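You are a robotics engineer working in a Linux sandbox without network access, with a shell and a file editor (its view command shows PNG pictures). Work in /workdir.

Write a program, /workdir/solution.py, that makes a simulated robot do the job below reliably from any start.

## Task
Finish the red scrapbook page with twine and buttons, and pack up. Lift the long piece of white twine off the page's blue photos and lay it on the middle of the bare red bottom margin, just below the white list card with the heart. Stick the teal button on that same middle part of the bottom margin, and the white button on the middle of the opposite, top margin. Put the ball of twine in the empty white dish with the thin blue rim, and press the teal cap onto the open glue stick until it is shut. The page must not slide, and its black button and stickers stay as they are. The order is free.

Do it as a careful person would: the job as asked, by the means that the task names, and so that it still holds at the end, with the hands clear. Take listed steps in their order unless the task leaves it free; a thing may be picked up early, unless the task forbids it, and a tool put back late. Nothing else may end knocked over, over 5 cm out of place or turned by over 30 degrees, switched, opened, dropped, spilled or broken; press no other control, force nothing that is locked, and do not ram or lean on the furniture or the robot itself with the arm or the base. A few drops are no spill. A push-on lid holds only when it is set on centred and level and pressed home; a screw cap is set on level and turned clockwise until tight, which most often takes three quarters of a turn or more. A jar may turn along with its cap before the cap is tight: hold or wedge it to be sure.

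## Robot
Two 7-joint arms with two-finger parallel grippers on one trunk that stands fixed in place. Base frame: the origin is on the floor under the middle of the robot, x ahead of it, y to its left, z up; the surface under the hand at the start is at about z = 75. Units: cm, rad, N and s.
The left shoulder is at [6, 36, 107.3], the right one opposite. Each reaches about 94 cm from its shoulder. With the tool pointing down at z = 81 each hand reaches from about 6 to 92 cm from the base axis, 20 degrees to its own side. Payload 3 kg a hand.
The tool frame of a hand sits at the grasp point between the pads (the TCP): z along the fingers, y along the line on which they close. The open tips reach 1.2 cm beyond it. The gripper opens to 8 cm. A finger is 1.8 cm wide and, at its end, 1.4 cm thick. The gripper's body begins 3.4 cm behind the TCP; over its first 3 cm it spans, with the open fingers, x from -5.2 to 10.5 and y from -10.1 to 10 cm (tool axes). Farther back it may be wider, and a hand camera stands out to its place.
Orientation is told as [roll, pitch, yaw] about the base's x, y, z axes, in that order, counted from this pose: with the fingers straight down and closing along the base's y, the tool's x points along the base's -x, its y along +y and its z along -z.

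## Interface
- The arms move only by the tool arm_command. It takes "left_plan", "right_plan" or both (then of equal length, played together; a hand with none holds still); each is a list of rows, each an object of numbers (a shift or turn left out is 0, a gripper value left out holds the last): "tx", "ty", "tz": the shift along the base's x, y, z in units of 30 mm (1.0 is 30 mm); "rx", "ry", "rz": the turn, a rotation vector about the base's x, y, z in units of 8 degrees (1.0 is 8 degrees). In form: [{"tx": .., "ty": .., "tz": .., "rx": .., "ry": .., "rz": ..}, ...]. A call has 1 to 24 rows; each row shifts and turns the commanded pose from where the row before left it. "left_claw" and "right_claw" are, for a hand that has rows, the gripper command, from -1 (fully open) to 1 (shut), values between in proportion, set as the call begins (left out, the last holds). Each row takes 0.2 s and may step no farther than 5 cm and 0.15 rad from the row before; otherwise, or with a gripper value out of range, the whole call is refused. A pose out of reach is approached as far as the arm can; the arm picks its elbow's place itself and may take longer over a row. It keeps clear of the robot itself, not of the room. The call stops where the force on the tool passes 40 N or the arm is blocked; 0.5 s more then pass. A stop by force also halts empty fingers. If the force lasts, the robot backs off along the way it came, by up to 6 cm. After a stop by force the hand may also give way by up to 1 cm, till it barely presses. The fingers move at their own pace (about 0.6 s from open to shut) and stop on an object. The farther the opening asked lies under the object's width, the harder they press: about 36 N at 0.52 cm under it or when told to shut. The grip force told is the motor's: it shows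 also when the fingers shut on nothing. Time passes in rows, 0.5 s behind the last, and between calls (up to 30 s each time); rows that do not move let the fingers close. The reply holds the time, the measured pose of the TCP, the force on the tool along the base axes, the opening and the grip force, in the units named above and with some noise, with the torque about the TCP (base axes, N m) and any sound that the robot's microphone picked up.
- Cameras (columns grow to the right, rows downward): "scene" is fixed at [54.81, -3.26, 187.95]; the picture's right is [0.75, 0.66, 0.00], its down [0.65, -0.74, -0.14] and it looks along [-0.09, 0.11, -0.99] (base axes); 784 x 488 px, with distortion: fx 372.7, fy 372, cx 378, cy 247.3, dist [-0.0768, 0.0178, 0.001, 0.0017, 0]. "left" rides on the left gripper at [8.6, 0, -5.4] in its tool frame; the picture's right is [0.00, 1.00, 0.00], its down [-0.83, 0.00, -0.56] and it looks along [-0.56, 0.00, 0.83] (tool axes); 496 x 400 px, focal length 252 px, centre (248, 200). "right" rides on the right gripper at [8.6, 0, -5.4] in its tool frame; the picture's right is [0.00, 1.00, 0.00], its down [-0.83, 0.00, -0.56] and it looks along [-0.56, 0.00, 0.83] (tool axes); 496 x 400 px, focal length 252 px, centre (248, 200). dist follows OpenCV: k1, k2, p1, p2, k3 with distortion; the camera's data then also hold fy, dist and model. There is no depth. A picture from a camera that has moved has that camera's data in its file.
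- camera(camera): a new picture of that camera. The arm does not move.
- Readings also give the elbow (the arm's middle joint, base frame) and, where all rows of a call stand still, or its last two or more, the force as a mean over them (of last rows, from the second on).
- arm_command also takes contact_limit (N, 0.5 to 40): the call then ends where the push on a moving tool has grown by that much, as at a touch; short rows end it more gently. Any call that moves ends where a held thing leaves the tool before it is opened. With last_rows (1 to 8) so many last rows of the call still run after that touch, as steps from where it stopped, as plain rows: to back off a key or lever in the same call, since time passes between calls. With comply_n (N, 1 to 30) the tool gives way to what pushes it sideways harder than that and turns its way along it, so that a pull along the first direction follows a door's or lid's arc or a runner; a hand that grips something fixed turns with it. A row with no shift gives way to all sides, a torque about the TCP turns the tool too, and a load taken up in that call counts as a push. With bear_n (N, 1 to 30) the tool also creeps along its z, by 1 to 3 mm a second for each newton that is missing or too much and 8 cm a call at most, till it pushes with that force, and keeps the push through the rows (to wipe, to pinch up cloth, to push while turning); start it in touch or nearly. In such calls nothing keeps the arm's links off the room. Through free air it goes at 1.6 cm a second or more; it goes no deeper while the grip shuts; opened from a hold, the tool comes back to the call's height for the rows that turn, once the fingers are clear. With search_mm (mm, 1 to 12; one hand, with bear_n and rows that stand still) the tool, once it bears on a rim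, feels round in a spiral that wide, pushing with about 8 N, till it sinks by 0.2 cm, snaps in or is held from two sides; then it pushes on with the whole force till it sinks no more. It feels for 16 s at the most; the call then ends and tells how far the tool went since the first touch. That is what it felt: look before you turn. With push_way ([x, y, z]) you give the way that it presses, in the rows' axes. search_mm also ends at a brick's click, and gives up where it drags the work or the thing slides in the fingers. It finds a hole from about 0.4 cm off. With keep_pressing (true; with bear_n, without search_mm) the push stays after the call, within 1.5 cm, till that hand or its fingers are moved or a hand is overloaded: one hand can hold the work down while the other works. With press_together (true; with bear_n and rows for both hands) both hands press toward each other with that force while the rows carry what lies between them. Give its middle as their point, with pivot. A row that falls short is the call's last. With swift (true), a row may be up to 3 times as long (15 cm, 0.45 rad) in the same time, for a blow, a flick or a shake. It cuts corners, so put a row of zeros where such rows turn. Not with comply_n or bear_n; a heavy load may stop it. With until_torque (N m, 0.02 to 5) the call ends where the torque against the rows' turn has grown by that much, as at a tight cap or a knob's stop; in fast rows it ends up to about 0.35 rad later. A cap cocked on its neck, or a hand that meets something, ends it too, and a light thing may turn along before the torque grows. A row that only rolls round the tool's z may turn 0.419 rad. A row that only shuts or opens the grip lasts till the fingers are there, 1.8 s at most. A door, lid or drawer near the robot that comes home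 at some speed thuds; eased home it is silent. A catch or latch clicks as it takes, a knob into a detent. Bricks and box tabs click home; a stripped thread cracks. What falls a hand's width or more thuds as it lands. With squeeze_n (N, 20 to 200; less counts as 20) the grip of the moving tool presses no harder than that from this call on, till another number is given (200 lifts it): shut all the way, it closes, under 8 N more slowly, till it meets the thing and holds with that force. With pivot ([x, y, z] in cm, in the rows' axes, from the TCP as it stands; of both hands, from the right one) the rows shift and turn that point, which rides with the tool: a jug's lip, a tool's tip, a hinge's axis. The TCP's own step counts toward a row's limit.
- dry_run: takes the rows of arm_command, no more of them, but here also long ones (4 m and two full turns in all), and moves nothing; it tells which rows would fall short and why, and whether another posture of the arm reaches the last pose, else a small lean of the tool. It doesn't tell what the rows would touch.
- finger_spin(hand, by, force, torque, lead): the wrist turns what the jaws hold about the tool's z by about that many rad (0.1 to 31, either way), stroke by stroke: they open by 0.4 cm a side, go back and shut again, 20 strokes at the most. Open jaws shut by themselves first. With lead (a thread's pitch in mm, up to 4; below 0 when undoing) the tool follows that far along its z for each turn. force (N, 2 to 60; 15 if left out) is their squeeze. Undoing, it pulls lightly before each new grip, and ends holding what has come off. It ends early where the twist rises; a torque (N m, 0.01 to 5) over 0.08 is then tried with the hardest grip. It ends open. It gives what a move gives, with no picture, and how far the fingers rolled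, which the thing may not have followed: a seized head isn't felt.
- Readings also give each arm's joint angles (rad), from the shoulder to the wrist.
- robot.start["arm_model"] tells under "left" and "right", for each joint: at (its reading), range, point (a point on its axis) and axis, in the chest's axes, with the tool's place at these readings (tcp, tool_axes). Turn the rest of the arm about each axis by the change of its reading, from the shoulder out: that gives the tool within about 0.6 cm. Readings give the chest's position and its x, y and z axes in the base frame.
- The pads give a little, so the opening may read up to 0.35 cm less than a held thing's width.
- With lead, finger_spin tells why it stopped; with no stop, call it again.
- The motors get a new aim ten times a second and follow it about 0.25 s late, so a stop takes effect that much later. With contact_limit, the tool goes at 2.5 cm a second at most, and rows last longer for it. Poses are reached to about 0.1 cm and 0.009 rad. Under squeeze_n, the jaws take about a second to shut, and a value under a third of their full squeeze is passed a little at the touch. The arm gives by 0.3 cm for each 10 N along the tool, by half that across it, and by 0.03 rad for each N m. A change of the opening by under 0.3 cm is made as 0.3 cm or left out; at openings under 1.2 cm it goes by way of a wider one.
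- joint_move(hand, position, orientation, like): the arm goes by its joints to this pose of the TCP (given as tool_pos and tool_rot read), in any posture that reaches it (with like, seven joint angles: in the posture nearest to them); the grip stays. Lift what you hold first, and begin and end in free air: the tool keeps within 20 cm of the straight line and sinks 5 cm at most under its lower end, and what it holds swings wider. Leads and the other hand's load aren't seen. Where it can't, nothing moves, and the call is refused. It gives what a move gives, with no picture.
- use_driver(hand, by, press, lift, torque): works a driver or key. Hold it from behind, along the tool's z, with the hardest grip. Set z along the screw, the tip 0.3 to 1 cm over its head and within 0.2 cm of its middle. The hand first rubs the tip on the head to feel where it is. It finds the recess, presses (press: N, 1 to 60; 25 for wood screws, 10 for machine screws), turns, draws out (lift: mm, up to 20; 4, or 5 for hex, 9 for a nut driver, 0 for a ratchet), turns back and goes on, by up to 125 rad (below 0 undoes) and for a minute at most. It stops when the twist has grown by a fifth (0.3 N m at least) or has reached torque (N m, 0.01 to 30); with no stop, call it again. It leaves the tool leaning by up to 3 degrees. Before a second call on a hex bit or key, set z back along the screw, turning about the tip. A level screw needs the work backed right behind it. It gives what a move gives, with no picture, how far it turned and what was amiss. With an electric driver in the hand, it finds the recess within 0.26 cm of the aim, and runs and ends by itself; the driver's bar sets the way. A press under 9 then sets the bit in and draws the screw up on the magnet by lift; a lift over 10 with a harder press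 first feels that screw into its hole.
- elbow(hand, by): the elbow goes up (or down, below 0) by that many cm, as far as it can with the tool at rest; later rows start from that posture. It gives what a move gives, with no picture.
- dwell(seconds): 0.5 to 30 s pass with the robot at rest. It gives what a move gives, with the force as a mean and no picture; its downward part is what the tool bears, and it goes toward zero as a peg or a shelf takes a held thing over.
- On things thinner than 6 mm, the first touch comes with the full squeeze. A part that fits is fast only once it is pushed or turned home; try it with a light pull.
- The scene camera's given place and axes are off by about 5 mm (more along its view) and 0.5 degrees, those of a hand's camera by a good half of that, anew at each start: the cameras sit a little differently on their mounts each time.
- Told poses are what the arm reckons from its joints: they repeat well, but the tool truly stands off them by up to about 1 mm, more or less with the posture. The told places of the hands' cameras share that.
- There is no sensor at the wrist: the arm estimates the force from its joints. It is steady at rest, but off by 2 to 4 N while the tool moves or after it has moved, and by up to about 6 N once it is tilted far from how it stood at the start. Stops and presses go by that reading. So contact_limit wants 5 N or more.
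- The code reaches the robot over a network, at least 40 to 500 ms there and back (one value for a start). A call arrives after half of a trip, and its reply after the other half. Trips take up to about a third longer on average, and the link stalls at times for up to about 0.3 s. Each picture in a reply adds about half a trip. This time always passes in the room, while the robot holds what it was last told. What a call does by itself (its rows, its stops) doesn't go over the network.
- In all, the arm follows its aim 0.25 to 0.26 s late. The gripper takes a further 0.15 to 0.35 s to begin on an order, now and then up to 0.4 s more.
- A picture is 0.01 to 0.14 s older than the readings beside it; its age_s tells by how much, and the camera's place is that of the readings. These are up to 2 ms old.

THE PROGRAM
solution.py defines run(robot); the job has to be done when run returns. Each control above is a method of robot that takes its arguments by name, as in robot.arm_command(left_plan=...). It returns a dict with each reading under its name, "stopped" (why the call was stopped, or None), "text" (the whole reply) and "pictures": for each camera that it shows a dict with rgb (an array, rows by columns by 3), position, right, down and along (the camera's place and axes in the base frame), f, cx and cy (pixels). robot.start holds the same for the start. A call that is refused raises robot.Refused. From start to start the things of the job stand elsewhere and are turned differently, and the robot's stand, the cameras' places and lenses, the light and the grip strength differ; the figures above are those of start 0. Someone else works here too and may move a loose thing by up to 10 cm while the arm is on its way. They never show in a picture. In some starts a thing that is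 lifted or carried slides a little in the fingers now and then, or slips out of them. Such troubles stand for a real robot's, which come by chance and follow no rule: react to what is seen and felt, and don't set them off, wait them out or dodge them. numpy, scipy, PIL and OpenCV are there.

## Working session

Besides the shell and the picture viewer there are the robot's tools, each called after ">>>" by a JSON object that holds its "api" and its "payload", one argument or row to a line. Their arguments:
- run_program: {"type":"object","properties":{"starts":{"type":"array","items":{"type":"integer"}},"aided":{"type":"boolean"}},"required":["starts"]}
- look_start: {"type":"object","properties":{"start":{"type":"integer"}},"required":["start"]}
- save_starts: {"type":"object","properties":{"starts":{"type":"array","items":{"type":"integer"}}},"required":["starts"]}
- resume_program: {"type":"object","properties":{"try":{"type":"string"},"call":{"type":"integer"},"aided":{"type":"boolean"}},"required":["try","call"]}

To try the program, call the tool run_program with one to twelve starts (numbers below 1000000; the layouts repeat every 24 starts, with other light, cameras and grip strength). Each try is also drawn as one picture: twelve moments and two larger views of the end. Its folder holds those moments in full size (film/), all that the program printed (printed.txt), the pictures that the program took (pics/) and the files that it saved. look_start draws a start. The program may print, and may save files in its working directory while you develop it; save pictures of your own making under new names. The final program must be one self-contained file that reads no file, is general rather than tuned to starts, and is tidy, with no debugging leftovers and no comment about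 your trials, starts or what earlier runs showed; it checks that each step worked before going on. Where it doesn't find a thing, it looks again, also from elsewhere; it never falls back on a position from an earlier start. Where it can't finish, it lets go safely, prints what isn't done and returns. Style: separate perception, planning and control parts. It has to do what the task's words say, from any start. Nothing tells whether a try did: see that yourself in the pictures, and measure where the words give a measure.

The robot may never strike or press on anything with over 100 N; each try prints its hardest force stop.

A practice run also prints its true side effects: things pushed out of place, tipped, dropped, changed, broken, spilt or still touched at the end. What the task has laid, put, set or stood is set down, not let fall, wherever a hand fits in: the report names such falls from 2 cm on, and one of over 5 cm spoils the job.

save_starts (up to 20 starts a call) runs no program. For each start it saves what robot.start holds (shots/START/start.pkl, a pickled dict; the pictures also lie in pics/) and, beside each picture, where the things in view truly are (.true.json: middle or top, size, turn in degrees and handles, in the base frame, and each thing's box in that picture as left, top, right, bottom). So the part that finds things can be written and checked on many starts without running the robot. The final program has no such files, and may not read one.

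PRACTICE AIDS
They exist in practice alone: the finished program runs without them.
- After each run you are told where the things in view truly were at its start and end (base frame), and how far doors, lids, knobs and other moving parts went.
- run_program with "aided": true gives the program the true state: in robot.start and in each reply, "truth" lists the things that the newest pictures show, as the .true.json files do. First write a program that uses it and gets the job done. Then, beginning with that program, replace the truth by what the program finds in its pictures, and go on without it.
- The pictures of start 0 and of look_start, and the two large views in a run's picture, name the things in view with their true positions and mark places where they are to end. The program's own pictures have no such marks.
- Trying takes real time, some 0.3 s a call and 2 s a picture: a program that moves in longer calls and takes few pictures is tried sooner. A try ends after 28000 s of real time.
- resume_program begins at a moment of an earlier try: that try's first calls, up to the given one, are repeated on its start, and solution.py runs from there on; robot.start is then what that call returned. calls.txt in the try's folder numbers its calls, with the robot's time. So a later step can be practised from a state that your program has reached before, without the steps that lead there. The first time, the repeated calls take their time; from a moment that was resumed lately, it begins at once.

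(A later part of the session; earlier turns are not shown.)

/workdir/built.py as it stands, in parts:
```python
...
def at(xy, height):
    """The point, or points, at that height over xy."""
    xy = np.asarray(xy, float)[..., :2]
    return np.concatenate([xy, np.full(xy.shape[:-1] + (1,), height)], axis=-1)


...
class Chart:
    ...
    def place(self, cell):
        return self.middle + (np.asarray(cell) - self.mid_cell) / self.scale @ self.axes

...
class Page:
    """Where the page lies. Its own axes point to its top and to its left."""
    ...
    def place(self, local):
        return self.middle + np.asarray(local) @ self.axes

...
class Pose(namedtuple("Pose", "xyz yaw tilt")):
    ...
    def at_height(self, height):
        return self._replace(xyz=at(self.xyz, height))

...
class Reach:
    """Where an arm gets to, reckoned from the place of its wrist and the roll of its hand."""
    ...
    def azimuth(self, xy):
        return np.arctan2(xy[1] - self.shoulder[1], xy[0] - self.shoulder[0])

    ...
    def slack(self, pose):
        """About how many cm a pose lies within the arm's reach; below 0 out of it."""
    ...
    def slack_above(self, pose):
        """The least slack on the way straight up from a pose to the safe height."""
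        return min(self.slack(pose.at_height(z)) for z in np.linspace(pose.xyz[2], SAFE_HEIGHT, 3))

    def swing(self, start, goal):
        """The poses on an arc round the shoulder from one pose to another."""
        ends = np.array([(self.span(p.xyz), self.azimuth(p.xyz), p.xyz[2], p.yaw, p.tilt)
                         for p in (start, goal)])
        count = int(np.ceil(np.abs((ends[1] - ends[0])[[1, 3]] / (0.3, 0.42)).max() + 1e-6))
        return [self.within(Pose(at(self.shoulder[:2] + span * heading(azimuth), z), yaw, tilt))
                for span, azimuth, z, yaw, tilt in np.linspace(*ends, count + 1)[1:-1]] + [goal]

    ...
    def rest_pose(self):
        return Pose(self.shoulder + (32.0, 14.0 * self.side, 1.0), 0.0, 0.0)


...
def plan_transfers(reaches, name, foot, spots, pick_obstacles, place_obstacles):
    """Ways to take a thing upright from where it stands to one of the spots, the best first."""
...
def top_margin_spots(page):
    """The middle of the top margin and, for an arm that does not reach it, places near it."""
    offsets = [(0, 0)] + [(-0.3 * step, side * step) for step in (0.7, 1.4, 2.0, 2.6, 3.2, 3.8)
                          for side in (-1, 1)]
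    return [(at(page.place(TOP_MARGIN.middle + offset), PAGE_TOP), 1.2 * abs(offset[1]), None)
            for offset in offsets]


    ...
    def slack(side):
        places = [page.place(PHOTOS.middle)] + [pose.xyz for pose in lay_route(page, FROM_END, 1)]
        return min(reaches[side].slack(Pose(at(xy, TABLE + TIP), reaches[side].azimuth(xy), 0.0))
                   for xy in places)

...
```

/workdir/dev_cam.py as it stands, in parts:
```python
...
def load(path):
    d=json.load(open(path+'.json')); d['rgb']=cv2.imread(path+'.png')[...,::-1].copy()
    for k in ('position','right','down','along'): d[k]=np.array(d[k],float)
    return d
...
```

```bash
cd /workdir && ls; ls tries 2>/dev/null | tail -15; cat dev_log.py; python dev_log.py 023_96 0 9999 'button' | cut -c1-230 | head -90
```

```text
__pycache__
built.py
data
dev_base.py
dev_build.sh
dev_bundle.py
dev_cam.py
dev_charts.py
dev_ctl.py
dev_data.py
dev_eval.py
dev_lay.py
dev_list.py
dev_log.py
dev_margin.py
dev_mock.py
dev_pads.py
dev_pic.py
dev_plan.py
dev_prof.py
dev_run.py
dev_sheet.py
dev_show.py
dev_truth.py
dev_tw.py
dev_x1.py
mounts.pkl
pics
runs
shots
solution.py
src
start0
view
import sys,re
d=sys.argv[1]; a=int(sys.argv[2]) if len(sys.argv)>2 else 0; b=int(sys.argv[3]) if len(sys.argv)>3 else 9999; pat=sys.argv[4] if len(sys.argv)>4 else ''
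if not d.startswith('runs'): d='runs/'+d.replace('_','_start')
last={}; n=0
for l in open(d+'/log.txt'):
    l=l.rstrip(); m=re.match(r'(\d+) (\S*) (.*)',l)
    if m:
        n=int(m[1]); rest=m[3]; st=m[2].split('/')
        if rest.startswith('cam'):
            tr=dict(re.findall(r'(\w+):(\[[^\]]*\])',rest)); ch={k:v for k,v in tr.items() if last.get(k)!=v}; last.update(tr)
            rest=rest[:5]+' '+' '.join(k+v for k,v in ch.items())
        rest=rest.replace('arm ','').replace("'squeeze_n': ",'sq').replace("'contact_limit': ",'cl').replace("'left_claw': ",'').replace("'right_claw': ",'')
        rest=re.sub(r'STOP stopped in row (\d+) \(\w+ hand\): the force on the tool changed by as much as was asked.*?( HEARD|$)',r'TOUCH\1\2',rest)
        rest=re.sub(r'\s+',' ',rest).replace('[ ','[').replace(' ]',']'); rest=re.sub(r' g[\d.]+','',rest); rest=rest if 'Q' in pat else re.sub(r' q\[.*?\]','',rest)
        l=f"{n} {'/'.join(st[-2:])} {rest}"; full=m[2]+l
    else: full=l; l=re.sub(r'\s+',' ',l)
    if a<=n<=b and re.search(pat,full): print(l[:260])
103 choose_transfer/travel r18 t223.8 p[40.5 12.23 81.27] F[1.2 -0.3 -0.3] w7.99
104 choose_transfer/reaches dry r6 every row is in reach
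105 approach/grip r1 {sq200, 0.0} t225.3 p[40.51 12.22 81.27] F[1.1 -0.4 -0.2] w4.0
106 approach/look cam r 
 find teal button [40.59 12.22] 0.86
107 approach/travel r3 t226.7 p[40.6 12.22 81.26] F[0.8 -0.5 -0.5] w4.0
108 approach/look cam r 
 find teal button [40.6 12.23] 0.89
109 pick_up/descend r12 {cl8.0} t229.9 p[40.6 12.28 77.26] F[1.5 -0.6 2.1] w4.0
110 pick_up/lower_to_touch r23 {cl5.0} t234.2 p[40.61 12.23 76.24] F[2.5 0.2 3.] w4.0 TOUCH19
111 pick_up/back_off r3 t235.5 p[40.62 12.24 76.36] F[2.7 0. 2.1] w4.0
112 pick_up/grip r1 {sq25, 1.0} t237.5 p[40.62 12.25 76.36] F[2.4 -0.1 2.] w2.18
113 pick_up/carry r5 t239.1 p[40.63 12.23 78.26] F[2.4 0. -0.6] w2.18
114 pick_up/carry r13 t240.5 p[46.96 10.17 78.22] F[-0.1 -0.4 2.] w0.0 STOP stopped in row 4 (right hand): the held thing left the tool; the commanded pose is now the measured one
118 choose_transfer/travel r23 t256.4 p[47.01 10.17 81.34] F[0.9 0.6 1.1] w1.0
119 choose_transfer/reaches dry r6 every row is in reach
120 approach/grip r1 {sq200, 0.0} t257.8 p[47.02 10.15 81.34] F[0.8 0.6 1.2] w4.0
121 approach/look cam r teal[43.3,11.5,75.3]
 find teal button
123 look_down_on/travel l17 t267.1 p[47.99 6.64 91.76] F[1.1 -2.1 0.4] w7.99
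124 look_down_on/look cam l 
125 look_down_on/travel l7 t269.3 p[55.63 14.77 91.71] F[2.1 0.2 -1.] w7.99
126 look_down_on/look cam l 
127 look_down_on/travel l8 t271.7 p[54.88 -0.52 91.69] F[1.3 -1.2 0.8] w7.99
128 look_down_on/look cam l 
129 go_to_rest/travel l19 t277.9 p[37.93 50.03 108.23] F[2.2 -1.6 0.3] w7.99
130 choose_transfer/travel r23 t283.2 p[43.23 11.43 81.31] F[1.8 1.6 0.4] w4.0
131 choose_transfer/reaches dry r6 every row is in reach
132 approach/grip r1 {sq200, 0.0} t284.1 p[43.23 11.41 81.31] F[1.8 1.7 0.3] w4.0
133 approach/look cam r 
 find teal button [43.34 11.44] 0.91
134 approach/travel r3 t285.4 p[43.32 11.42 81.22] F[1.4 1.4 1.1] w4.0
135 approach/look cam r 
 find teal button [43.34 11.44] 0.93
136 pick_up/descend r12 {cl8.0} t288.6 p[43.3 11.43 77.36] F[1.7 -2.4 3.2] w4.0
137 pick_up/lower_to_touch r24 {cl5.0} t293.2 p[43.32 11.44 76.25] F[1.1 -1.4 3.6] w4.0 TOUCH20
138 pick_up/back_off r3 t294.4 p[43.32 11.43 76.35] F[1.4 -1.3 2.7] w4.0
139 pick_up/grip r1 {sq25, 1.0} t296.0 p[43.32 11.43 76.34] F[1.6 -1.5 2.5] w2.18
140 pick_up/carry r5 t297.6 p[43.34 11.36 78.22] F[0.1 -1.5 1.3] w2.18
141 pick_up/carry r11 t300.5 p[57.12 5.21 78.32] F[0.9 -0.8 0.6] w2.18
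142 set_down/lower_to_touch r24 {cl5.0} t305.9 p[57.12 5.25 76.65] F[1.6 0.3 3.] w2.18
143 set_down/lower_to_touch r19 {cl5.0} t308.2 p[57.15 5.27 76.41] F[1. 0.6 3.4] w2.18 TOUCH9
144 let_go/grip r1 {sq200, 0.2} t309.4 p[57.15 5.27 76.42] F[1.4 0.8 2.6] w3.18
145 lay_button/let_go r10 t312.0 p[57.13 5.28 81.31] F[0.8 -1.2 1.1] w3.18
146 button_lies_on/travel r3 t313.3 p[57.18 5.23 81.31] F[0.4 -0.4 2.1] w3.18
147 button_lies_on/grip r1 {sq200, 0.0} t314.5 p[57.18 5.23 81.31] F[0.4 -0.3 2.1] w4.0
148 button_lies_on/look cam r twine[56.2,7.2,75.1] teal[57.2,5.3,75.3]
 find teal button [57.18 5.26] 1.00
149 stick_button/grip r1 {sq200, 1.0} t315.9 p[57.18 5.23 81.31] F[0.3 -0.4 2.] w0.0
150 stick_button/descend r11 {cl8.0} t318.7 p[57.12 5.24 77.81] F[0.4 0.6 3.1] w0.0
151 stick_button/lower_to_touch r24 {cl5.0} t323.2 p[57.15 5.21 76.83] F[0.9 -0.5 2.4] w0.0 TOUCH20
152 stick_button/press r8 {'bear_n': 10.0} t325.5 p[57.21 5.25 76.82] F[-1.3 -2.6 9.9] w0.0
153 stick_button/back_off r8 t327.7 p[57.16 5.25 80.42] F[-0.4 -0.2 0.8] w0.0
154 button_lies_on/travel r4 t329.1 p[57.16 5.2 81.3] F[0.1 -0.7 -0.6] w0.0
155 button_lies_on/grip r1 {sq200, 0.0} t330.5 p[57.17 5.2 81.3] F[0.1 -0.6 -0.6] w4.0
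156 button_lies_on/look cam r twine[56.2,7.3,75.1] teal[57.3,5.3,75.3] page[69.7,3.1,75.2]
 find teal button [57.26 5.32] 1.00
157 choose_transfer/travel r14 t334.6 p[47.89 -3.72 81.59] F[-2.1 0.3 0.9] w4.0
158 choose_transfer/reaches dry r10 every row is in reach
159 approach/grip r1 {sq200, -0.15} t335.9 p[47.88 -3.73 81.59] F[-2.2 0.3 1.] w4.59
160 approach/look cam r 
 find white button [47.94 -3.63] 1.00
161 approach/travel r3 t337.3 p[47.77 -3.74 81.5] F[-1.2 0.8 1.3] w4.59
162 approach/look cam r 
 find white button [47.91 -3.62] 0.99
163 pick_up/descend r12 {cl8.0} t340.6 p[47.81 -3.71 77.59] F[-0.6 1.1 2.9] w4.59
164 pick_up/lower_to_touch r24 {cl5.0} t345.1 p[47.82 -3.7 76.52] F[0.8 1.3 3.8] w4.59 TOUCH20
165 pick_up/back_off r3 t346.4 p[47.81 -3.68 76.56] F[0.9 0.7 1.5] w4.59
166 pick_up/grip r1 {sq25, 1.0} t348.7 p[47.81 -3.68 76.56] F[0.8 0.7 1.4] w2.89
167 pick_up/carry r5 t350.3 p[47.77 -3.7 78.56] F[-0.2 -0.6 -1.4] w2.89
168 pick_up/carry r23 t355.6 p[82.78 -0.53 78.56] F[-0.1 1.5 1.7] w2.29 STOP stopped in row 23 (right hand): the held thing left the tool; the commanded pose is now the measured one
174 choose_transfer/travel l24 t375.8 p[82.24 1.87 90.46] F[0.4 -1.4 0.6] w7.99
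178 choose_transfer/travel l24 t388.7 p[82.16 1.81 90.44] F[0.9 -0.7 -0.4] w7.99
182 choose_transfer/travel l24 t401.5 p[82.18 1.68 90.49] F[-0.1 0.1 -0.3] w7.99
186 choose_transfer/travel l24 t414.2 p[82.12 1.81 90.46] F[1.7 -0.5 0.8] w7.99
190 choose_transfer/travel l24 t426.9 p[82.16 1.81 90.56] F[1.3 1.3 0.] w7.99
194 choose_transfer/travel l24 t439.6 p[82.12 1.77 90.49] F[0. -0.1 0.] w7.99
198 choose_transfer/travel l24 t452.4 p[82.07 1.96 90.49] F[-0.4 -0.8 1.6] w7.99
202 button_lies_on/travel r22 t465.1 p[57.15 5.22 81.39] F[0.4 2. 1.9] w1.0
203 button_lies_on/grip r1 {sq200, 0.0} t466.4 p[57.15 5.21 81.4] F[0.4 1.9 2.1] w4.0
204 button_lies_on/look cam r white[82.4,-0.6,75.3]
 find teal button [57.24 5.32] 1.00
```

```bash
cd /workdir && python dev_log.py 023_96 167 182 'Q|.' | cut -c1-250; cat runs/023_start96/printed.txt | head -20; sed -n 170,178p runs/023_start96/calls.txt | cut -c1-300
```

```text
167 pick_up/carry r5 t350.3 p[47.77 -3.7 78.56] F[-0.2 -0.6 -1.4] w2.89 q[0.2 -0.1 1.1]
168 pick_up/carry r23 t355.6 p[82.78 -0.53 78.56] F[-0.1 1.5 1.7] w2.29 q[0.6 -0.8 0.6] STOP stopped in row 23 (right hand): the held thing left the tool; the commanded pose is now the measured one
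169 put_back/carry r3 t356.8 p[82.77 -0.52 78.55] F[-0.2 1.6 1.8] w0.0 q[0.6 -0.8 0.6]
170 withdraw/grip r1 {sq200, 0.75} t358.0 p[82.77 -0.52 78.55] F[-0.2 1.7 1.6] w1.0 q[0.6 -0.8 0.6]
171 withdraw/back_off r19 t362.4 p[82.78 -0.53 89.96] F[1.7 -0.6 -0.7] w1.0 q[0.6 -0.8 0.7]
172 go_to_rest/travel r24 t368.0 p[46.48 -47.81 105.62] F[2. 0.5 2.] w1.0 q[0.2 0. 1.1]
173 go_to_rest/travel r7 t370.0 p[37.95 -49.92 108.34] F[0.9 -0.1 0.8] w1.0 q[0.1 0.1 1.1]
174 choose_transfer/travel l24 t375.8 p[82.24 1.87 90.46] F[0.4 -1.4 0.6] w7.99 q[-1. 1.6 0.9]
175 withdraw/grip l1 {sq200, -1.0} t376.6 p[82.24 1.86 90.47] F[0.5 -1.4 0.5] w7.99 q[-1. 1.6 0.9]
176 withdraw/back_off l4 t378.1 p[82.21 1.88 91.32] F[0.5 -1.1 -0.2] w7.99 q[-1.1 1.6 0.9]
177 go_to_rest/travel l23 t383.3 p[37.96 50.04 108.28] F[1.4 -1.1 0.3] w7.99 q[-2.4 0.6 1.3]
178 choose_transfer/travel l24 t388.7 p[82.16 1.81 90.44] F[0.9 -0.7 -0.4] w7.99 q[-1. 1.6 0.9]
179 withdraw/grip l1 {sq200, -1.0} t389.5 p[82.17 1.82 90.43] F[1.3 -0.5 -0.1] w7.99 q[-1. 1.6 0.9]
180 withdraw/back_off l4 t390.9 p[82.13 1.8 91.33] F[0.7 -0.9 -0.3] w7.99 q[-1. 1.6 0.9]
181 go_to_rest/travel l23 t396.1 p[37.97 50.05 108.27] F[0.7 0.3 -0.1] w7.99 q[-2.4 0.6 1.3]
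182 choose_transfer/travel l24 t401.5 p[82.18 1.68 90.49] F[-0.1 0.1 -0.3] w7.99 q[-1. 1.6 0.9]
To stick on the teal button: the right hand did not get to [57.1  5.2 78.3]: stopped in row 4 (right hand): the held thing left the tool; the commanded pose is now the measured one.
To stick on the white button: the right hand did not get to [82.7 -0.5 78.6]: stopped in row 23 (right hand): the held thing left the tool; the commanded pose is now the measured one.
In getting clear: the white button slipped out of the fingers.
To stick on the white button: the left hand did not get to [82.7 -0.5 81.6]: it fell short.
To stick on the white button: the left hand did not get to [82.7 -0.5 81.6]: it fell short.
To stick on the white button: the left hand did not get to [82.7 -0.5 81.6]: it fell short.
To stick on the white button: the left hand did not get to [82.7 -0.5 81.6]: it fell short.
To stick on the white button: the left hand did not get to [82.7 -0.5 81.6]: it fell short.
To stick on the white button: the left hand did not get to [82.7 -0.5 81.6]: it fell short.
To stick on the white button: the left hand did not get to [82.7 -0.5 81.6]: it fell short.
Not done: stick on the white button.
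170 358.0 s arm_command
171 362.4 s arm_command
172 368.0 s arm_command
173 370.0 s arm_command
174 375.8 s arm_command
175 376.6 s arm_command
176 378.1 s arm_command
177 383.3 s arm_command
178 388.7 s arm_command
```

```bash
cd /workdir && python dev_log.py 023_97 0 9999 'shut_stick|stick_is|find_held|find stick|put_back|withdraw' | cut -c1-200 | head -80
```

```text
44 go_to_rest/travel l10 t105.0 p[38.02 50.05 108.32] F[0.1 -0.8 1.3] w7.96
45 look_down_on/travel r13 t108.4 p[46.89 -27.42 87.92] F[-1.1 -0.3 1.6] w8.01
46 look_down_on/look cam r 
 find stick [ 38.15 -34.74] 0.92
47 choose_transfer/travel r8 t111.5 p[46.93 -38.9 83.07] F[-1.5 -2.8 0.7] w8.01
48 choose_transfer/reaches dry r4 every row is in reach
49 approach/grip r1 {sq200, -0.15} t113.3 p[46.92 -38.89 83.07] F[-1.6 -2.8 0.7] w4.61
50 approach/look cam r 
51 approach/travel r3 t115.2 p[46.98 -38.97 82.97] F[-1.5 -1.9 1.1] w4.61
52 approach/look cam r 
53 pick_up/descend r15 {cl8.0} t119.6 p[47. -38.96 78.03] F[-2.7 -1.1 1.2] w4.61
54 pick_up/grip r1 {sq25, 1.0} t121.2 p[47. -38.96 78.04] F[-2.7 -1.2 1.3] w2.41
55 pick_up/carry r16 t125.3 p[46.99 -38.95 87.4] F[-1.6 -3.2 -1.9] w2.41
56 pick_up/carry r7 t127.5 p[38.18 -34.77 87.36] F[0.4 -2.1 0.9] w2.41
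57 line_up_cap/look cam r cap[38.2,-34.8,86.1]
 find_held_cap (array([-0.03, -0.02, -2.98]), array([ 38.18, -34.78, 87.37]))
 find stick [ 38.2 -34.77] 0.94
58 line_up_cap/travel r3 t129.6 p[38.23 -34.71 87.49] F[-0.5 -2.7 -0.1] w2.41
59 line_up_cap/look cam r cap[38.2,-34.7,86.2]
 find_held_cap (array([-0.05, 0. , -2.97]), array([ 38.24, -34.69, 87.53]))
 find stick [ 38.2 -34.76] 0.92
60 line_up_cap/travel r3 t131.7 p[38.18 -34.78 87.5] F[-2. -2. -0.3] w2.41
61 line_up_cap/look cam r cap[38.2,-34.8,86.2]
 find_held_cap (array([-0.09, -0.05, -2.92]), array([ 38.19, -34.76, 87.52]))
 find stick [ 38.21 -34.75] 0.94
62 line_up_cap/travel r3 t133.6 p[38.29 -34.74 87.41] F[-0.3 -3. -0.3] w2.41
63 line_up_cap/look cam r cap[38.3,-34.8,86.1]
 find_held_cap (array([-0.06, -0.03, -2.95]), array([ 38.33, -34.75, 87.43]))
 find stick [ 38.21 -34.77] 0.93
64 shut_stick/lower_to_touch r24 {cl5.0} t139.9 p[38.31 -34.76 85.69] F[-0.8 -1.9 2.1] w2.41
65 shut_stick/lower_to_touch r24 {cl5.0} t142.3 p[38.36 -34.78 85.42] F[0. -1.7 2.1] w2.41 TOUCH8
66 shut_stick/press r8 {'bear_n': 15.0, 'search_mm': 2.0} t159.8 p[38.38 -34.89 85.38] F[-1. -0.5 6.] w2.41
67 put_back/carry r5 t161.7 p[38.3 -34.92 87.11] F[-2.2 -2.6 -1.4] w2.41
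68 put_back/carry r7 t163.9 p[47.04 -39. 87.4] F[-3.1 -1.8 -0.4] w2.41
69 set_down/descend r21 {cl8.0} t168.9 p[46.99 -38.92 80.01] F[-0.4 -0.6 1.4] w2.41
70 set_down/lower_to_touch r24 {cl5.0} t174.6 p[47.01 -38.93 78.41] F[-0.8 -1.4 1.4] w2.41
71 set_down/lower_to_touch r20 {cl5.0} t177.1 p[47. -38.91 78.03] F[0.4 -1.6 2.2] w2.41 TOUCH8
72 let_go/grip r1 {sq200, -0.15} t178.5 p[47.01 -38.91 78.03] F[0.5 -1.6 1.8] w4.62
73 put_back/let_go r10 t181.3 p[47.01 -38.97 83.02] F[-2. -2.2 -0.8] w4.62
74 withdraw/grip r1 {sq200, -0.41} t182.8 p[47.01 -38.97 83.01] F[-2. -2.3 -0.8] w5.63
75 withdraw/back_off r12 t186.1 p[47.02 -38.88 89.97] F[-1.8 -1.3 -2.7] w5.63
77 look_down_on/travel r13 t192.4 p[47.02 -27.53 87.94] F[-1.5 -2.2 0.8] w5.63
78 look_down_on/grip r1 {sq200, -1.0} t193.7 p[47.02 -27.54 87.94] F[-1.6 -2.2 0.8] w8.01
79 look_down_on/look cam r stick[38.3,-34.8,79.1] cap[47.0,-38.9,76.7]
 find stick [ 38.22 -34.75] 0.91
80 choose_transfer/travel r8 t196.7 p[46.97 -39.01 82.98] F[-2.2 -3. 0.5] w8.01
81 choose_transfer/reaches dry r4 every row is in reach
82 approach/grip r1 {sq200, -0.15} t198.5 p[46.97 -38.99 82.98] F[-2.1 -3.1 0.5] w4.61
83 approach/look cam r 
84 approach/travel r3 t200.5 p[47.03 -38.82 82.99] F[-0.9 -1.2 1.2] w4.61
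85 approach/look cam r 
86 pick_up/descend r15 {cl8.0} t204.9 p[47.02 -38.94 78.07] F[-2.2 -0.5 1.2] w4.61
87 pick_up/grip r1 {sq25, 1.0} t206.9 p[47.01 -38.94 78.08] F[-2.2 -0.5 1.3] w2.41
88 pick_up/carry r16 t210.9 p[47.02 -38.97 87.41] F[-1.7 -0.5 -2.] w2.41
89 pick_up/carry r7 t213.2 p[38.24 -34.73 87.43] F[-0.7 -2. -0.5] w2.41
90 line_up_cap/look cam r cap[38.2,-34.7,86.0]
 find_held_cap (array([-0.09, -0.03, -3.08]), array([ 38.25, -34.74, 87.44]))
 find stick [ 38.28 -34.75] 0.93
91 line_up_cap/travel r3 t215.2 p[38.31 -34.79 87.6] F[-1.2 0.7 0.5] w2.41
92 line_up_cap/look cam r cap[38.3,-34.8,86.2]
 find_held_cap (array([-0.09, -0.03, -3.08]), array([ 38.34, -34.79, 87.64]))
 find stick [ 38.29 -34.74] 0.93
93 line_up_cap/travel r3 t217.2 p[38.41 -34.68 87.51] F[-0.6 -1.8 0.4] w2.41
94 line_up_cap/look cam r cap[38.4,-34.7,86.1]
 find_held_cap (array([-0.09, 0. , -3.08]), array([ 38.41, -34.66, 87.53]))
 find stick [ 38.26 -34.74] 0.93
95 line_up_cap/travel r3 t219.2 p[38.25 -34.69 87.61] F[-1.1 -2. -0.5] w2.41
96 line_up_cap/look cam r cap[38.3,-34.7,86.2]
 find_held_cap (array([-0.09, 0. , -3.08]), array([ 38.28, -34.7 , 87.62]))
 find stick [ 38.27 -34.76] 0.93
97 shut_stick/lower_to_touch r24 {cl5.0} t225.5 p[38.29 -34.7 86.] F[-2.2 -3.5 2.1] w2.41
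98 shut_stick/lower_to_touch r24 {cl5.0} t231.4 p[38.35 -34.73 84.5] F[-2. -1.7 2.3] w2.41 TOUCH24
99 shut_stick/press r8 {'bear_n': 15.0} t233.8 p[38.41 -34.7 84.34] F[-2. -2.3 13.4] w2.41 HEARD snap
100 shut_stick/back_off r4 t235.5 p[38.27 -34.71 84.57] F[-0.4 -0.3 -0.9] w2.41
101 let_go/grip r1 {sq200, -0.15} t237.0 p[38.28 -34.71 84.58] F[-0.4 -0.3 -0.6] w4.62
102 shut_stick/let_go r10 t239.9 p[38.3 -34.69 89.51] F[-1.6 -2.3 0.4] w4.62
103 look_down_on/travel r7 t242.2 p[47.16 -27.51 89.81] F[-2. -1.1 1.5] w4.62
104 look_down_on/grip r1 {sq200, -1.0} t243.6 p[47.15 -27.52 89.81] F[-1.9 -1.1 1.5] w8.01
105 look_down_on/look cam r stick[38.1,-35.8,79.1] cap[38.1,-35.8,83.0]
199 look_down_on/travel r12 t481.3 p[46.91 -28.76 89.73] F[-2. -2.3 2.5] w8.01
```

```bash
cd /workdir && for s in $(seq 96 107); do echo "== $s"; python dev_log.py 023_$s 0 9999 'shut_stick/(press|back_off|lower_to_touch)|stick_is_shut.*cam|line_up_cap.*cam' | cut -c1-130 | tail -6 | grep -v "lower_to_touch.*w2.4[0-9]$"; done; ls runs | tail -30 | tr '\n' ' '
```

```text
== 96
71 shut_stick/lower_to_touch r24 {cl5.0} t142.8 p[37.8 -15.86 84.4] F[1.2 0. 4.5] w2.41 TOUCH24
72 shut_stick/press r8 {'bear_n': 15.0} t145.0 p[37.85 -15.77 84.26] F[0.6 -1. 14.4] w2.41 HEARD snap
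73 shut_stick/back_off r4 t146.4 p[37.74 -15.88 84.47] F[1.5 -0.9 0.9] w2.41
78 look_down_on/look cam r stick[37.6,-16.0,79.1] cap[37.6,-16.0,83.0]
209 look_down_on/look cam r 
== 97
98 shut_stick/lower_to_touch r24 {cl5.0} t231.4 p[38.35 -34.73 84.5] F[-2. -1.7 2.3] w2.41 TOUCH24
99 shut_stick/press r8 {'bear_n': 15.0} t233.8 p[38.41 -34.7 84.34] F[-2. -2.3 13.4] w2.41 HEARD snap
100 shut_stick/back_off r4 t235.5 p[38.27 -34.71 84.57] F[-0.4 -0.3 -0.9] w2.41
105 look_down_on/look cam r stick[38.1,-35.8,79.1] cap[38.1,-35.8,83.0]
200 look_down_on/look cam r 
== 98
64 shut_stick/lower_to_touch r6 {cl5.0} t125.7 p[30.76 -16.52 84.18] F[0.3 0.2 -1.2] w2.45 TOUCH3 HEARD snap
65 shut_stick/press r8 {'bear_n': 15.0} t127.8 p[30.82 -16.47 84.1] F[-1.3 -0.8 17.5] w2.45
66 shut_stick/back_off r4 t129.2 p[30.71 -16.6 84.21] F[0.2 0.1 -0.6] w2.45
71 look_down_on/look cam r stick[30.8,-16.5,79.1] cap[30.8,-16.5,83.0]
166 look_down_on/look cam r 
== 99
64 shut_stick/lower_to_touch r7 {cl5.0} t139.0 p[45.33 -14.62 84.26] F[1.1 -2.2 0.5] w2.44 TOUCH4
65 shut_stick/press r8 {'bear_n': 15.0} t141.3 p[45.39 -14.6 84.12] F[0.3 -0.9 16.4] w2.44 HEARD snap
66 shut_stick/back_off r4 t142.9 p[45.24 -14.66 84.14] F[0.8 -1. 0.8] w2.44
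71 look_down_on/look cam r stick[45.1,-14.7,79.1] cap[45.1,-14.7,83.0]
224 look_down_on/look cam r 
== 100
61 shut_stick/lower_to_touch r24 {cl5.0} t129.6 p[33.67 -18.87 84.37] F[-0.4 1.6 3.2] w2.43 TOUCH24
62 shut_stick/press r8 {'bear_n': 15.0} t131.8 p[33.75 -18.84 84.22] F[-1.6 0.9 12.4] w2.43 HEARD snap
63 shut_stick/back_off r4 t133.3 p[33.64 -18.87 84.47] F[-1.2 0.9 -0.3] w2.43
68 look_down_on/look cam r stick[33.5,-18.9,79.1] cap[33.5,-18.9,83.0]
199 look_down_on/look cam r 
== 101
65 shut_stick/lower_to_touch r6 {cl5.0} t150.0 p[33.67 -16.85 84.38] F[1. -1.6 4.1] w2.44 TOUCH4
66 shut_stick/press r8 {'bear_n': 15.0} t152.4 p[33.71 -16.82 84.25] F[1.1 -1.7 14.] w2.44 HEARD snap
67 shut_stick/back_off r4 t154.2 p[33.58 -16.95 84.5] F[2. -0.7 0.4] w2.44
72 look_down_on/look cam r stick[33.6,-16.9,79.1] cap[33.6,-16.9,83.0]
163 look_down_on/look cam r 
== 102
61 shut_stick/lower_to_touch r24 {cl5.0} t139.8 p[35.48 -16.29 84.2] F[-2.4 -1.8 2.6] w2.46 TOUCH24
62 shut_stick/press r8 {'bear_n': 15.0} t142.2 p[35.6 -16.2 84.07] F[-1.9 -3.4 15.7] w2.46 HEARD snap
63 shut_stick/back_off r4 t143.8 p[35.47 -16.32 84.3] F[-1.2 -2.7 1.8] w2.46
68 look_down_on/look cam r cap[35.6,-16.3,83.0]
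159 look_down_on/look cam r 
== 103
61 shut_stick/lower_to_touch r24 {cl5.0} t152.6 p[45.48 -14.92 84.28] F[-0.7 0.2 1.8] w2.44 TOUCH24
62 shut_stick/press r8 {'bear_n': 15.0} t155.1 p[45.55 -14.87 84.14] F[-2.5 0.4 13.6] w2.44 HEARD snap
63 shut_stick/back_off r4 t156.8 p[45.44 -14.92 84.24] F[-1.2 1.2 0.7] w2.44
68 look_down_on/look cam r stick[45.3,-15.0,79.1] cap[45.3,-15.0,83.0]
206 look_down_on/look cam r 
== 104
61 shut_stick/lower_to_touch r24 {cl5.0} t124.3 p[41.99 -18.29 84.23] F[-0.7 -1.7 1.9] w2.45 TOUCH24
62 shut_stick/press r8 {'bear_n': 15.0} t126.5 p[42.04 -18.25 84.11] F[-2.2 -3. 13.8] w2.45 HEARD snap
63 shut_stick/back_off r4 t127.9 p[41.94 -18.36 84.27] F[-0.4 -1.7 0.4] w2.45
68 look_down_on/look cam r stick[41.9,-18.3,79.1] cap[41.9,-18.3,83.0]
174 look_down_on/look cam r 
== 105
61 shut_stick/lower_to_touch r24 {cl5.0} t131.7 p[28.68 -22.27 84.38] F[1.8 -1.6 1.] w2.44 TOUCH24
62 shut_stick/press r8 {'bear_n': 15.0} t134.0 p[28.83 -22.12 84.23] F[1.3 -2.9 14.4] w2.44 HEARD snap
63 shut_stick/back_off r4 t135.5 p[28.68 -22.25 84.4] F[2.3 -0.4 -0.7] w2.44
68 look_down_on/look cam r stick[28.6,-22.2,79.1] cap[28.6,-22.2,83.0]
231 look_down_on/look cam r 
== 106
66 shut_stick/lower_to_touch r8 {cl5.0} t127.5 p[38.54 -19.79 84.2] F[-0.1 -1.3 -1.7] w2.44 TOUCH4 HEARD snap
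67 shut_stick/press r8 {'bear_n': 15.0} t129.6 p[38.62 -19.77 84.15] F[-1.5 -2. 13.4] w2.44
68 shut_stick/back_off r4 t131.0 p[38.48 -19.83 84.23] F[1.4 -1.9 -1.8] w2.44
73 look_down_on/look cam r stick[38.5,-19.8,79.1] cap[38.5,-19.8,83.0]
217 look_down_on/look cam r 
== 107
64 shut_stick/lower_to_touch r7 {cl5.0} t138.4 p[34.42 -28.72 84.26] F[-1.2 -0.8 0.2] w2.45 TOUCH4 HEARD snap
65 shut_stick/press r8 {'bear_n': 15.0} t140.7 p[34.54 -28.66 84.16] F[-0.2 0.1 14.5] w2.45
66 shut_stick/back_off r4 t142.3 p[34.33 -28.74 84.34] F[1.5 -1.8 1.1] w2.45
71 look_down_on/look cam r stick[34.2,-28.7,79.1] cap[34.2,-28.7,83.0]
183 look_down_on/look cam r 
018_start65 018_start71 019_start49 020_start73 020_start75 020_start77 020_start80 020_start82 020_start83 020_start84 020_start85 020_start89 020_start90 020_start92 020_start93 021_start85 022_start0 022_start1 023_start100 023_start101 023_start102 023_start103 023_start104 023_start105 023_start106 023_start107 023_start96 023_start97 023_start98 023_start99 
```

```bash
cd /workdir && python dev_log.py 023_96 0 9999 'Q|.' | grep -E "^[0-9]+ \S+ l[0-9]" | sed -E 's/F\[[^]]*\]//' | cut -c1-120 | head -30; echo; grep -h "go_to_rest" runs/023_*/log.txt | grep -E "p\[ ?3[78]\.[0-9]* +-?(49|50)" | sed -E 's/.*(arm [lr]).* q(\[.*\]).*/\1 \2/' | awk '{gsub(/[\[\]]/," "); if ($3>0.6||$3<-0.6) print}' | sort | uniq -c
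```

```text
1 go_to_rest/travel l12 t3.0 p[37.97 50.08 108.27]  w7.99 q[-0.2 -0.2 1.2]
3 survey/grip l1 {sq200, -1.0} t7.0 p[37.96 50.08 108.27]  w7.99 q[-0.2 -0.2 1.2]
4 survey/travel l9 t9.4 p[44.3 46.69 95.66]  w7.99 q[-0.2 0. 1.4]
6 survey/travel l8 t11.8 p[60.35 46.2 95.79]  w7.99 q[-0.1 0.1 1.6]
8 survey/travel l12 t15.0 p[60.04 15.81 95.76]  w7.99 q[0.1 -0. 1.7]
10 survey/travel l8 t17.4 p[43.67 14.76 95.64]  w7.99 q[0.2 -0. 1.4]
12 go_to_rest/travel l16 t21.4 p[37.97 50.11 108.34]  w7.99 q[-0.3 -0.2 1.2]
23 look_down_on/travel l10 t54.5 p[45.9 47.98 82.08]  w7.99 q[-0.2 0.1 1.1]
25 look_down_on/travel l6 t56.5 p[42.54 48.48 91.72]  w7.99 q[-0.2 0. 1.3]
27 look_down_on/travel l7 t58.7 p[49.34 56.01 91.76]  w7.99 q[-0.3 0.1 1.4]
29 look_down_on/travel l8 t61.0 p[49.87 40.07 91.77]  w7.99 q[-0.1 0. 1.4]
31 look_down_on/travel l9 t64.9 p[46.19 55.32 82.01]  w7.99 q[-0.3 0.1 1.2]
33 choose_transfer/travel l15 t68.7 p[43.95 24.23 85.16]  w7.99 q[0.1 -0. 0.8]
35 approach/grip l1 {sq200, -1.0} t69.6 p[43.94 24.23 85.16]  w7.99 q[0.1 -0. 0.8]
37 approach/travel l3 t71.0 p[43.84 24.3 85.18]  w7.99 q[0.1 -0. 0.8]
39 pick_up/descend l18 {cl8.0} t75.4 p[43.86 24.31 79.09]  w7.99 q[0.1 -0. 0.6]
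40 pick_up/grip l1 {sq20, 1.0} t77.0 p[43.85 24.29 79.09]  w6.36 q[0.1 -0. 0.6]
41 pick_up/carry l8 t79.3 p[43.81 24.3 83.05]  w6.1 q[0.1 -0. 0.7]
42 pick_up/carry l17 t83.3 p[41.77 53.14 83.16]  w6.1 q[-0.3 0.1 0.7]
44 pack_ball/travel l3 t84.7 p[41.68 53.12 83.13]  w6.1 q[-0.3 0.1 0.7]
45 set_down/descend l6 {cl8.0} t86.5 p[41.73 53.21 81.87]  w6.1 q[-0.3 0.1 0.7]
46 set_down/lower_to_touch l24 {cl5.0} t91.9 p[41.72 53.22 80.18]  w6.1 q[-0.3 0.1 0.7]
47 set_down/lower_to_touch l19 {cl5.0} t93.9 p[41.71 53.2 79.86]  w6.1 q[-0.3 0.1 0.7] TOUCH7
48 let_go/grip l1 {sq200, -1.0} t95.1 p[41.71 53.2 79.86]  w7.99 q[-0.3 0.1 0.7]
49 pack_ball/let_go l11 t97.9 p[41.73 53.19 85.91]  w7.99 q[-0.3 0. 0.8]
50 look_down_on/travel l7 t99.9 p[46.86 55.62 89.75]  w7.99 q[-0.3 0.1 1.3]
52 look_down_on/travel l23 t105.4 p[45.97 -12.81 87.87]  w7.99 q[0.3 0. 1.6]
54 go_to_rest/travel l22 t110.7 p[38.02 49.97 108.19]  w7.99 q[-0.3 -0.2 1.2]
123 look_down_on/travel l17 t267.1 p[47.99 6.64 91.76]  w7.99 q[0.2 -0.1 1.5]
125 look_down_on/travel l7 t269.3 p[55.63 14.77 91.71]  w7.99 q[0.1 -0. 1.5]

      8 arm l  -2.4  0.6  1.3 
```

```bash
cd /workdir && cat > /tmp/p96.py <<'E'
import sys; sys.path.insert(0,'/workdir')
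import built as B, numpy as np, pickle
np.set_printoptions(precision=2,suppress=True,linewidth=200)
st=pickle.load(open('/workdir/shots/0/start.pkl','rb'))
R={}
for s in('left','right'):
    m=st['arm_model'][s]; R[s]=B.Reach(np.add(st['chest position'],m['point'][0]),m['range'][-1]); print(s,m['range'],m['at'])
page=B.Page((69.6,3.0),np.radians(-5))
T=B.plan_transfers(R,'white button',B.at((82.77,-0.52),B.PAGE_TOP),B.top_margin_spots(page),[],[])
for t in T: print(t.side,t.pick,R[t.side].slack_above(t.pick),t.place.yaw,R[t.side].azimuth(t.pick.xyz))
t=T[0]; r=R[t.side]; a=r.rest_pose(); over=t.pick.at_height(90)
for p in r.swing(a,over): print(p,r.slack(p))
E
python /tmp/p96.py; sed -n '/^174 /p' runs/023_start96/log.txt; cat dev_plan.py | head -40
```

```text
left [[-2.86234, 2.86234], [-1.72788, 1.72788], [-2.86234, 2.86234], [0.10472, 3.03687], [-2.86234, 2.86234], [-0.57596, 3.12414], [-3.64774, 2.07694]] [0.10489, 0.10699, 0.06894, 1.92824, -0.0082, 1.10636, 0.17698]
right [[-2.86234, 2.86234], [-1.72788, 1.72788], [-2.86234, 2.86234], [0.10472, 3.03687], [-2.86234, 2.86234], [-0.57596, 3.12414], [-3.64774, 2.07694]] [0.1035, 0.11781, 0.08447, 2.06769, -0.01134, 0.95627, 0.1953]
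left Pose(xyz=array([82.73, -0.48, 76.63]), yaw=np.float64(2.435662302985184), tilt=0.6) 1.5170313815341387 2.4357243836995606 -0.4439525427214926
right Pose(xyz=array([82.71, -0.53, 76.63]), yaw=np.float64(3.3126057224256176), tilt=0.6) 1.3860978749304693 3.053554252096222 0.43299182683385135
right Pose(xyz=array([82.91, -0.46, 76.6 ]), yaw=np.float64(3.5744051102247676), tilt=0.45) 0.6675206579321866 3.5771530276945205 0.4328124566349742
left Pose(xyz=array([82.91, -0.59, 76.6 ]), yaw=np.float64(2.6974616907843334), tilt=0.45) 0.22929261158583358 2.69752377149871 -0.4441309628054597
left Pose(xyz=array([82.66, -0.36, 76.63]), yaw=np.float64(2.1738629151860347), tilt=0.7) 1.020327301997806 2.1739249959004114 -0.4429557101269084
right Pose(xyz=array([82.57, -0.5 , 76.63]), yaw=np.float64(3.0508063346264684), tilt=0.7) 0.8055748028871357 3.053554252096222 0.4339939763248202
Pose(xyz=array([ 47.7 ,  47.54, 105.26]), yaw=np.float64(0.4059437171641973), tilt=np.float64(0.09999999999999999)) 9.57525456454793
Pose(xyz=array([ 57.19,  42.54, 102.21]), yaw=np.float64(0.8118874343283946), tilt=np.float64(0.19999999999999998)) 9.632311112497792
Pose(xyz=array([65.94, 35.06, 99.16]), yaw=np.float64(1.217831151492592), tilt=np.float64(0.3)) 9.081375622764142
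Pose(xyz=array([73.43, 25.23, 96.1 ]), yaw=np.float64(1.6237748686567892), tilt=np.float64(0.39999999999999997)) 7.430941375214088
Pose(xyz=array([79.17, 13.28, 93.05]), yaw=np.float64(2.0297185858209863), tilt=np.float64(0.49999999999999994)) 4.801208128651202
Pose(xyz=array([82.73, -0.48, 90.  ]), yaw=np.float64(2.435662302985184), tilt=0.6) 2.8647997119064357
174 stick_button/lay_button/pick_up/approach/choose_transfer/travel arm l24  t375.8 p[82.24  1.87 90.46] F[ 0.4 -1.4  0.6] w7.99 g0.0 q[-1.   1.6  0.9]
from built import *
import pickle,time
from dev_truth import key
np.set_printoptions(precision=1,suppress=True,linewidth=200)
class R: pass
for s in range(24):
    r=R(); r.start=pickle.load(open(f'shots/{s}/start.pkl','rb')); J=Job(r); k=key(s)
    d=k['bm'][:2]-[56.8,5.4]; k.setdefault('cap',np.r_[d+[42,-24],0])
    J.places={n:k[n.split()[0]][:2] for n in SIZES}; J.page=Page(d+[69.6,3.0],np.radians(-5))
    reaches={a:J.arms[a].reach for a in J.arms}; out=[]; t=time.time()
    for n,spots,tg in (('ball',[(at(J.places['dish'],DISH_FLOOR),0,None)],'dish'),('cap',[(at(J.places['stick'],81.2),0,None)],'stick'),('teal button',[(at(k['bm'],75),0,J.page.angle)],None),('white button',top_margin_spots(J.page),None)):
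        T=plan_transfers(reaches,n,J.foot(n),spots,J.obstacles(n),J.obstacles(n,tg))
        if not T: out.append(n+' NONE'); continue
        T=T[0]; rc=reaches[T.side]; ro=carry_route(rc,n,T.pick,T.place,T.pick,J.obstacles(n,tg))
        out.append('%s %s t%.2f y%.1f>%.1f c%.1f s%.1f,%.1f h%.0f'%(n[:4],T.side[0],T.pick.tilt,T.pick.yaw-rc.azimuth(T.pick.xyz),T.place.yaw-rc.azimuth(T.place.xyz),min(9,clearance(T.pick,hand_points(GRASPS[n].opening),J.obstacles(n))),min(9,rc.slack_above(T.pick)),min(9,rc.slack_above(T.place)),ro[0].xyz[2]-T.pick.xyz[2]))
        if n=='white button': out.append(str(J.page.local(T.goal)-TOP_MARGIN.middle))
        if n=='cap': J.places.pop(n)
        else: J.places[n]=T.goal[:2]
    print(s,' | '.join(out),'%.1fs'%(time.time()-t))
```

```bash
cd /workdir && for s in $(seq 96 107); do echo -n "$s: "; grep "find_laid_twine" runs/023_start$s/log.txt | awk '{printf "%s ", $2}'; echo; done; cat /tmp/nd.py; cat dev_lay.py; cat dev_mock.py | head -60
```

```text
96: 108 107 83 
97: 111 113 112 
98: 109 110 110 
99: 109 65 66 109 108 109 110 111 111 
100: 109 115 111 110 110 110 
101: 109 109 109 
102: 111 111 111 
103: 114 113 113 111 110 112 112 111 
104: 114 114 113 113 
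105: 108 111 110 111 111 110 111 111 111 110 111 
106: 110 108 111 112 112 111 112 112 112 111 111 111 111 111 111 111 111 110 112 
107: 110 110 111 111 111 
import re,sys
for s in sys.argv[1:]:
    print('==',s); nud=None
    for l in open('runs/'+s.replace('_','_start')+'/log.txt'):
        if l.startswith(('   plan_nudge','   plan_lay')):
            if 'None' in l: print(l.strip()); continue
            nud=[l.split()[0][5:]]+re.findall(r'-?\d+\.\d*',l.replace('float64','')); touch=None; d=None
        if nud and 'pinch/lower_to_touch' in l and 'STOP' in l: touch=re.search(r'p\[(.*?)\]',l)[1].split()[2]; call=l.split()[0]
        if l.startswith('   drift') and nud and d is None: d=l.split('drift')[1].strip()
        if l.startswith('   twine_is_tidy') and nud: print(call,' '.join(nud),'touch',touch,'drift',d,l[17:].strip()); nud=None
"""Lay experiments: one pinch place, several routes."""
import numpy as np, built as B, dev_run
from built import *
def experiment(plans):
    state={}
    def tweak(n,spy): state['n']=n; state['spy']=spy; spy.f.write(f'variant {n}\n')
    def main(job):
        spy=state['spy']; s,routes=plans[state['n']%len(plans)]
        job.SURVEY={'right':job.SURVEY['right']}; job.survey(); job.locate_page(); tw=job.find_twine(); page=job.page; arm=job.working
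        if page.local(tw[0])[0]<page.local(tw[-1])[0]: tw=tw[::-1]
        def pose_at(tw,i):
            i=int(np.clip(i,3,len(tw)-4)); a=tw[i+3]-tw[i-3]; return Pose(at(tw[i-2:i+3].mean(0),TABLE+TIP),np.arctan2(a[1],a[0]),0.0)
        pose=pose_at(tw,len(tw)-1-round((22-s)/0.2))
        for k,route in enumerate(routes):
            # route: (u,l,height,heading of the twine toward E in page axes, degrees)
            ps=[Pose(at(page.place(BOTTOM_MARGIN.middle+(u,l)),TABLE+TIP+h),page.angle+np.radians(d),0.0) for u,l,h,d in route]
            best=None
            for flip in (0,np.pi):
                q=[arm.reach.unwound(p._replace(yaw=p.yaw+flip)) for p in [pose]+ps]
                sl=min(arm.reach.slack(p) for p in q)-10*(np.abs(np.diff([p.yaw for p in q[1:]])).max()>3.3)
                if best is None or sl>best[0]: best=sl,q,flip
            sl,q,flip=best
            spy.f.write(f'trial {k} s {s} flip {flip:.1f} slack {sl:.1f} at {page.local(pose.xyz)-BOTTOM_MARGIN.middle} {route}\n')
            job.pinch(q[0])
            arm.move(arm.aim.at_height(q[1].xyz[2]),pace=1.5)
            arm.move(q[1].over(page.place((page.local(q[1].xyz)[0],page.local(pose.xyz)[1]))),q[1],pace=2.0)
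            arm.move(*q[2:],pace=0.7)
            job.release_twine(); tw=job.find_twine()
            spy.f.write('result share %.2f mid %s gap %.2f len %d\n'%((page.outside(BOTTOM_MARGIN,tw)<0.1).mean(),page.local(tw).mean(0)-BOTTOM_MARGIN.middle,button_spot(page,tw)[1],len(tw)))
            pose=ps[-1].at_height(TABLE+TIP)
            d=distance(tw,pose.xyz[:2])
            if d.min()<1.2:
                p=pose_at(tw,d.argmin())
                pose=p if np.cos(p.yaw-pose.yaw)>0 else p._replace(yaw=p.yaw+np.pi)
    return tweak,main
"""Control-flow smoke test: kinematic robot, perception replaced by the truth, random failures."""
import sys,pickle,numpy as np,built as B
from scipy.spatial.transform import Rotation as Ro
from dev_truth import key
K=np.array([(7.2,-6.5),(-1.5,-6.1),(-2.7,-6.4),(-3.2,-8.2),(-4.2,-8.6),(-5.5,-5.0),(-4.8,-3.8),(-2.3,-2.3)]); L=np.r_[0,np.cumsum(B.distance(K[1:],K[:-1]))]; J0=np.array([np.interp(np.arange(0,L[-1],0.2),L,c) for c in K.T]).T
def go(s,pf,seed):
    rng=np.random.default_rng(seed); k=key(s); d=k['bm'][:2]-[56.8,5.4]; k.setdefault('cap',np.r_[d+[42,-24],0])
    W={n:k[n.split()[0]][:2].copy() for n in B.SIZES}; P=B.Page(d+[69.6,3.0],np.radians(-5)); bad=lambda:rng.random()<pf
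    class Rob:
        class Refused(Exception): pass
        def __init__(r):
            r.start=pickle.load(open(f'shots/{s}/start.pkl','rb')); r.st=dict(r.start); r.held=None; r.n=0; r.t=0
        def arm_command(r,**kw):
            r.n+=1; side='left' if 'left_plan' in kw else 'right'; rows=kw[side+'_plan']; assert 1<=len(rows)<=24; r.t+=0.2*len(rows)+0.8
            p=np.array(r.st[side+'_tool_pos'],float); R=Ro.from_euler('xyz',r.st[side+'_tool_rot']); stop=None
            for w in rows:
                dp=3*np.array([w.get(a,0) for a in('tx','ty','tz')]); dr=np.radians(8*np.array([w.get(a,0) for a in('rx','ry','rz')]))
                assert np.linalg.norm(dp)<=5 and np.linalg.norm(dr)<=0.15,(dp,dr)
                p=p+dp; R=Ro.from_rotvec(dr)*R
                floor={'ball':79.9,'cap':84.25 if B.distance(p[:2],W['stick'])<1 else 78}.get(r.held,76.9 if r.st[side+'_grip_width']<0.1 else 76.5 if R.as_matrix()[2,2]<0.97 else float(P.level(p[:2]))+1.22)
                if kw.get('contact_limit')==5 and p[2]<floor: stop='touch'; break
            if r.held and r.held!='x': W[r.held]=p[:2].copy()
            if r.held and rng.random()<pf/5: r.held=None; r.st[side+'_grip_width']=0; stop='slipped'
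            if side+'_claw' in kw:
                assert -1<=kw[side+'_claw']<=1; w=(1-kw[side+'_claw'])*4; r.held=None
                if w==0 and p[2]<80:
                    for n in B.GRASPS:
                        if B.distance(W[n],p[:2])<1.5: r.held=n; w=B.GRASPS[n].width
                r.st[side+'_grip_width']=w
            r.st.update({side+'_tool_pos':p,side+'_tool_rot':R.as_euler('xyz'),'stopped':stop,'text':''}); return dict(r.st)
        def dry_run(r,**kw): return {'text':'fall short' if bad() else 'ok'}
        def joint_move(r,hand,position,orientation,like): r.st.update({hand+'_tool_pos':position,hand+'_tool_rot':orientation}); return dict(r.st)
        def camera(r,camera):
            r.n+=1; r.t+=0.5; T=B.tool_axes(Ro.from_euler('xyz',r.st[camera+'_tool_rot'])); p=dict(r.start['pictures'][camera]); ax=B.HandCamera.SEAT_AXES@T.T
            p.update(position=r.st[camera+'_tool_pos']+T@B.HandCamera.SEAT,right=ax[0],down=ax[1],along=ax[2]); return {'pictures':{camera:p}}
    see=lambda n,near,reach:[] if bad() or B.distance(W[n],near)>reach else [B.Sighting(W[n].copy(),1.0)]
    B.find=lambda n,v,near,reach,*a,**k:see(n,near,reach); B.find_dish=lambda v,near,reach,**k:see('dish',near,reach); B.find_upright=lambda sh,v,near,reach:see('stick',near,reach)
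    B.find_held_cap=lambda v,f:None if bad() else f; B.find_page=lambda v:(None,None) if bad() else (P.middle,P); B.drift=lambda *a:np.zeros(2)
    t=np.arange(110)*0.2; tw=lambda:P.place(B.BOTTOM_MARGIN.middle+rng.normal(0,0.7,2)+np.c_[1.4*np.sin(t/3.6),4.6*np.cos(t/3.6)])
    B.find_laid_twine=lambda *a:None if bad() else tw(); B.find_twine_on_photos=lambda *a:None if bad() else P.place(J0)
    r=Rob(); B.run(r); print('start',s,'calls',r.n,'time %.0f'%r.t)
if __name__=='__main__':
    for s in sys.argv[2:]: go(int(s),float(sys.argv[1]),int(s))
```

```bash
cd /workdir && python dev_charts.py 023_96:1,2 023_99:0,1,2,3 023_97:0,-1 && python /tmp/nd.py 023_99 023_96
```

```text
023_96 3 variant (4.0, 5.0, 1.0, 3.0, -1.8, -0.8)
023_99 9 variant (2.4, 6.0, 1.0, 1.5, -1.57, -0.9)
023_97 3 variant (6.8, 3.0, 0.6, 4.0, -0.7, -0.4)
== 023_99
83 lay -4.45 -3.5 3.61 1. 1.5 1.48 touch 76.64 drift [0.02 0.07] False share 0.39 mid [-1.28 -0.67]
98 nudge -2.21 -4.88 3. 1. -0.25 touch 76.25 drift [0.39 0.07] False share 0.77 mid [ 0.62 -1.55]
110 nudge 0.22 1.74 -1.8 2.6 -0.0 touch 76.27 drift [ 0.07 -0.06] False share 0.59 mid [-1.62  1.12]
139 lay -14.06 4.04 3.01 0.88 -2.44 1.25 touch 76.27 drift [ 0.05 -0.08] True share 0.80 mid [ 0.62 -1.65]
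== 023_96
90 lay -5.22 -4.03 3.87 1. 3. 1.24 touch 76.65 drift [0.01 0.07] True share 0.85 mid [-0.75  1.35]
```

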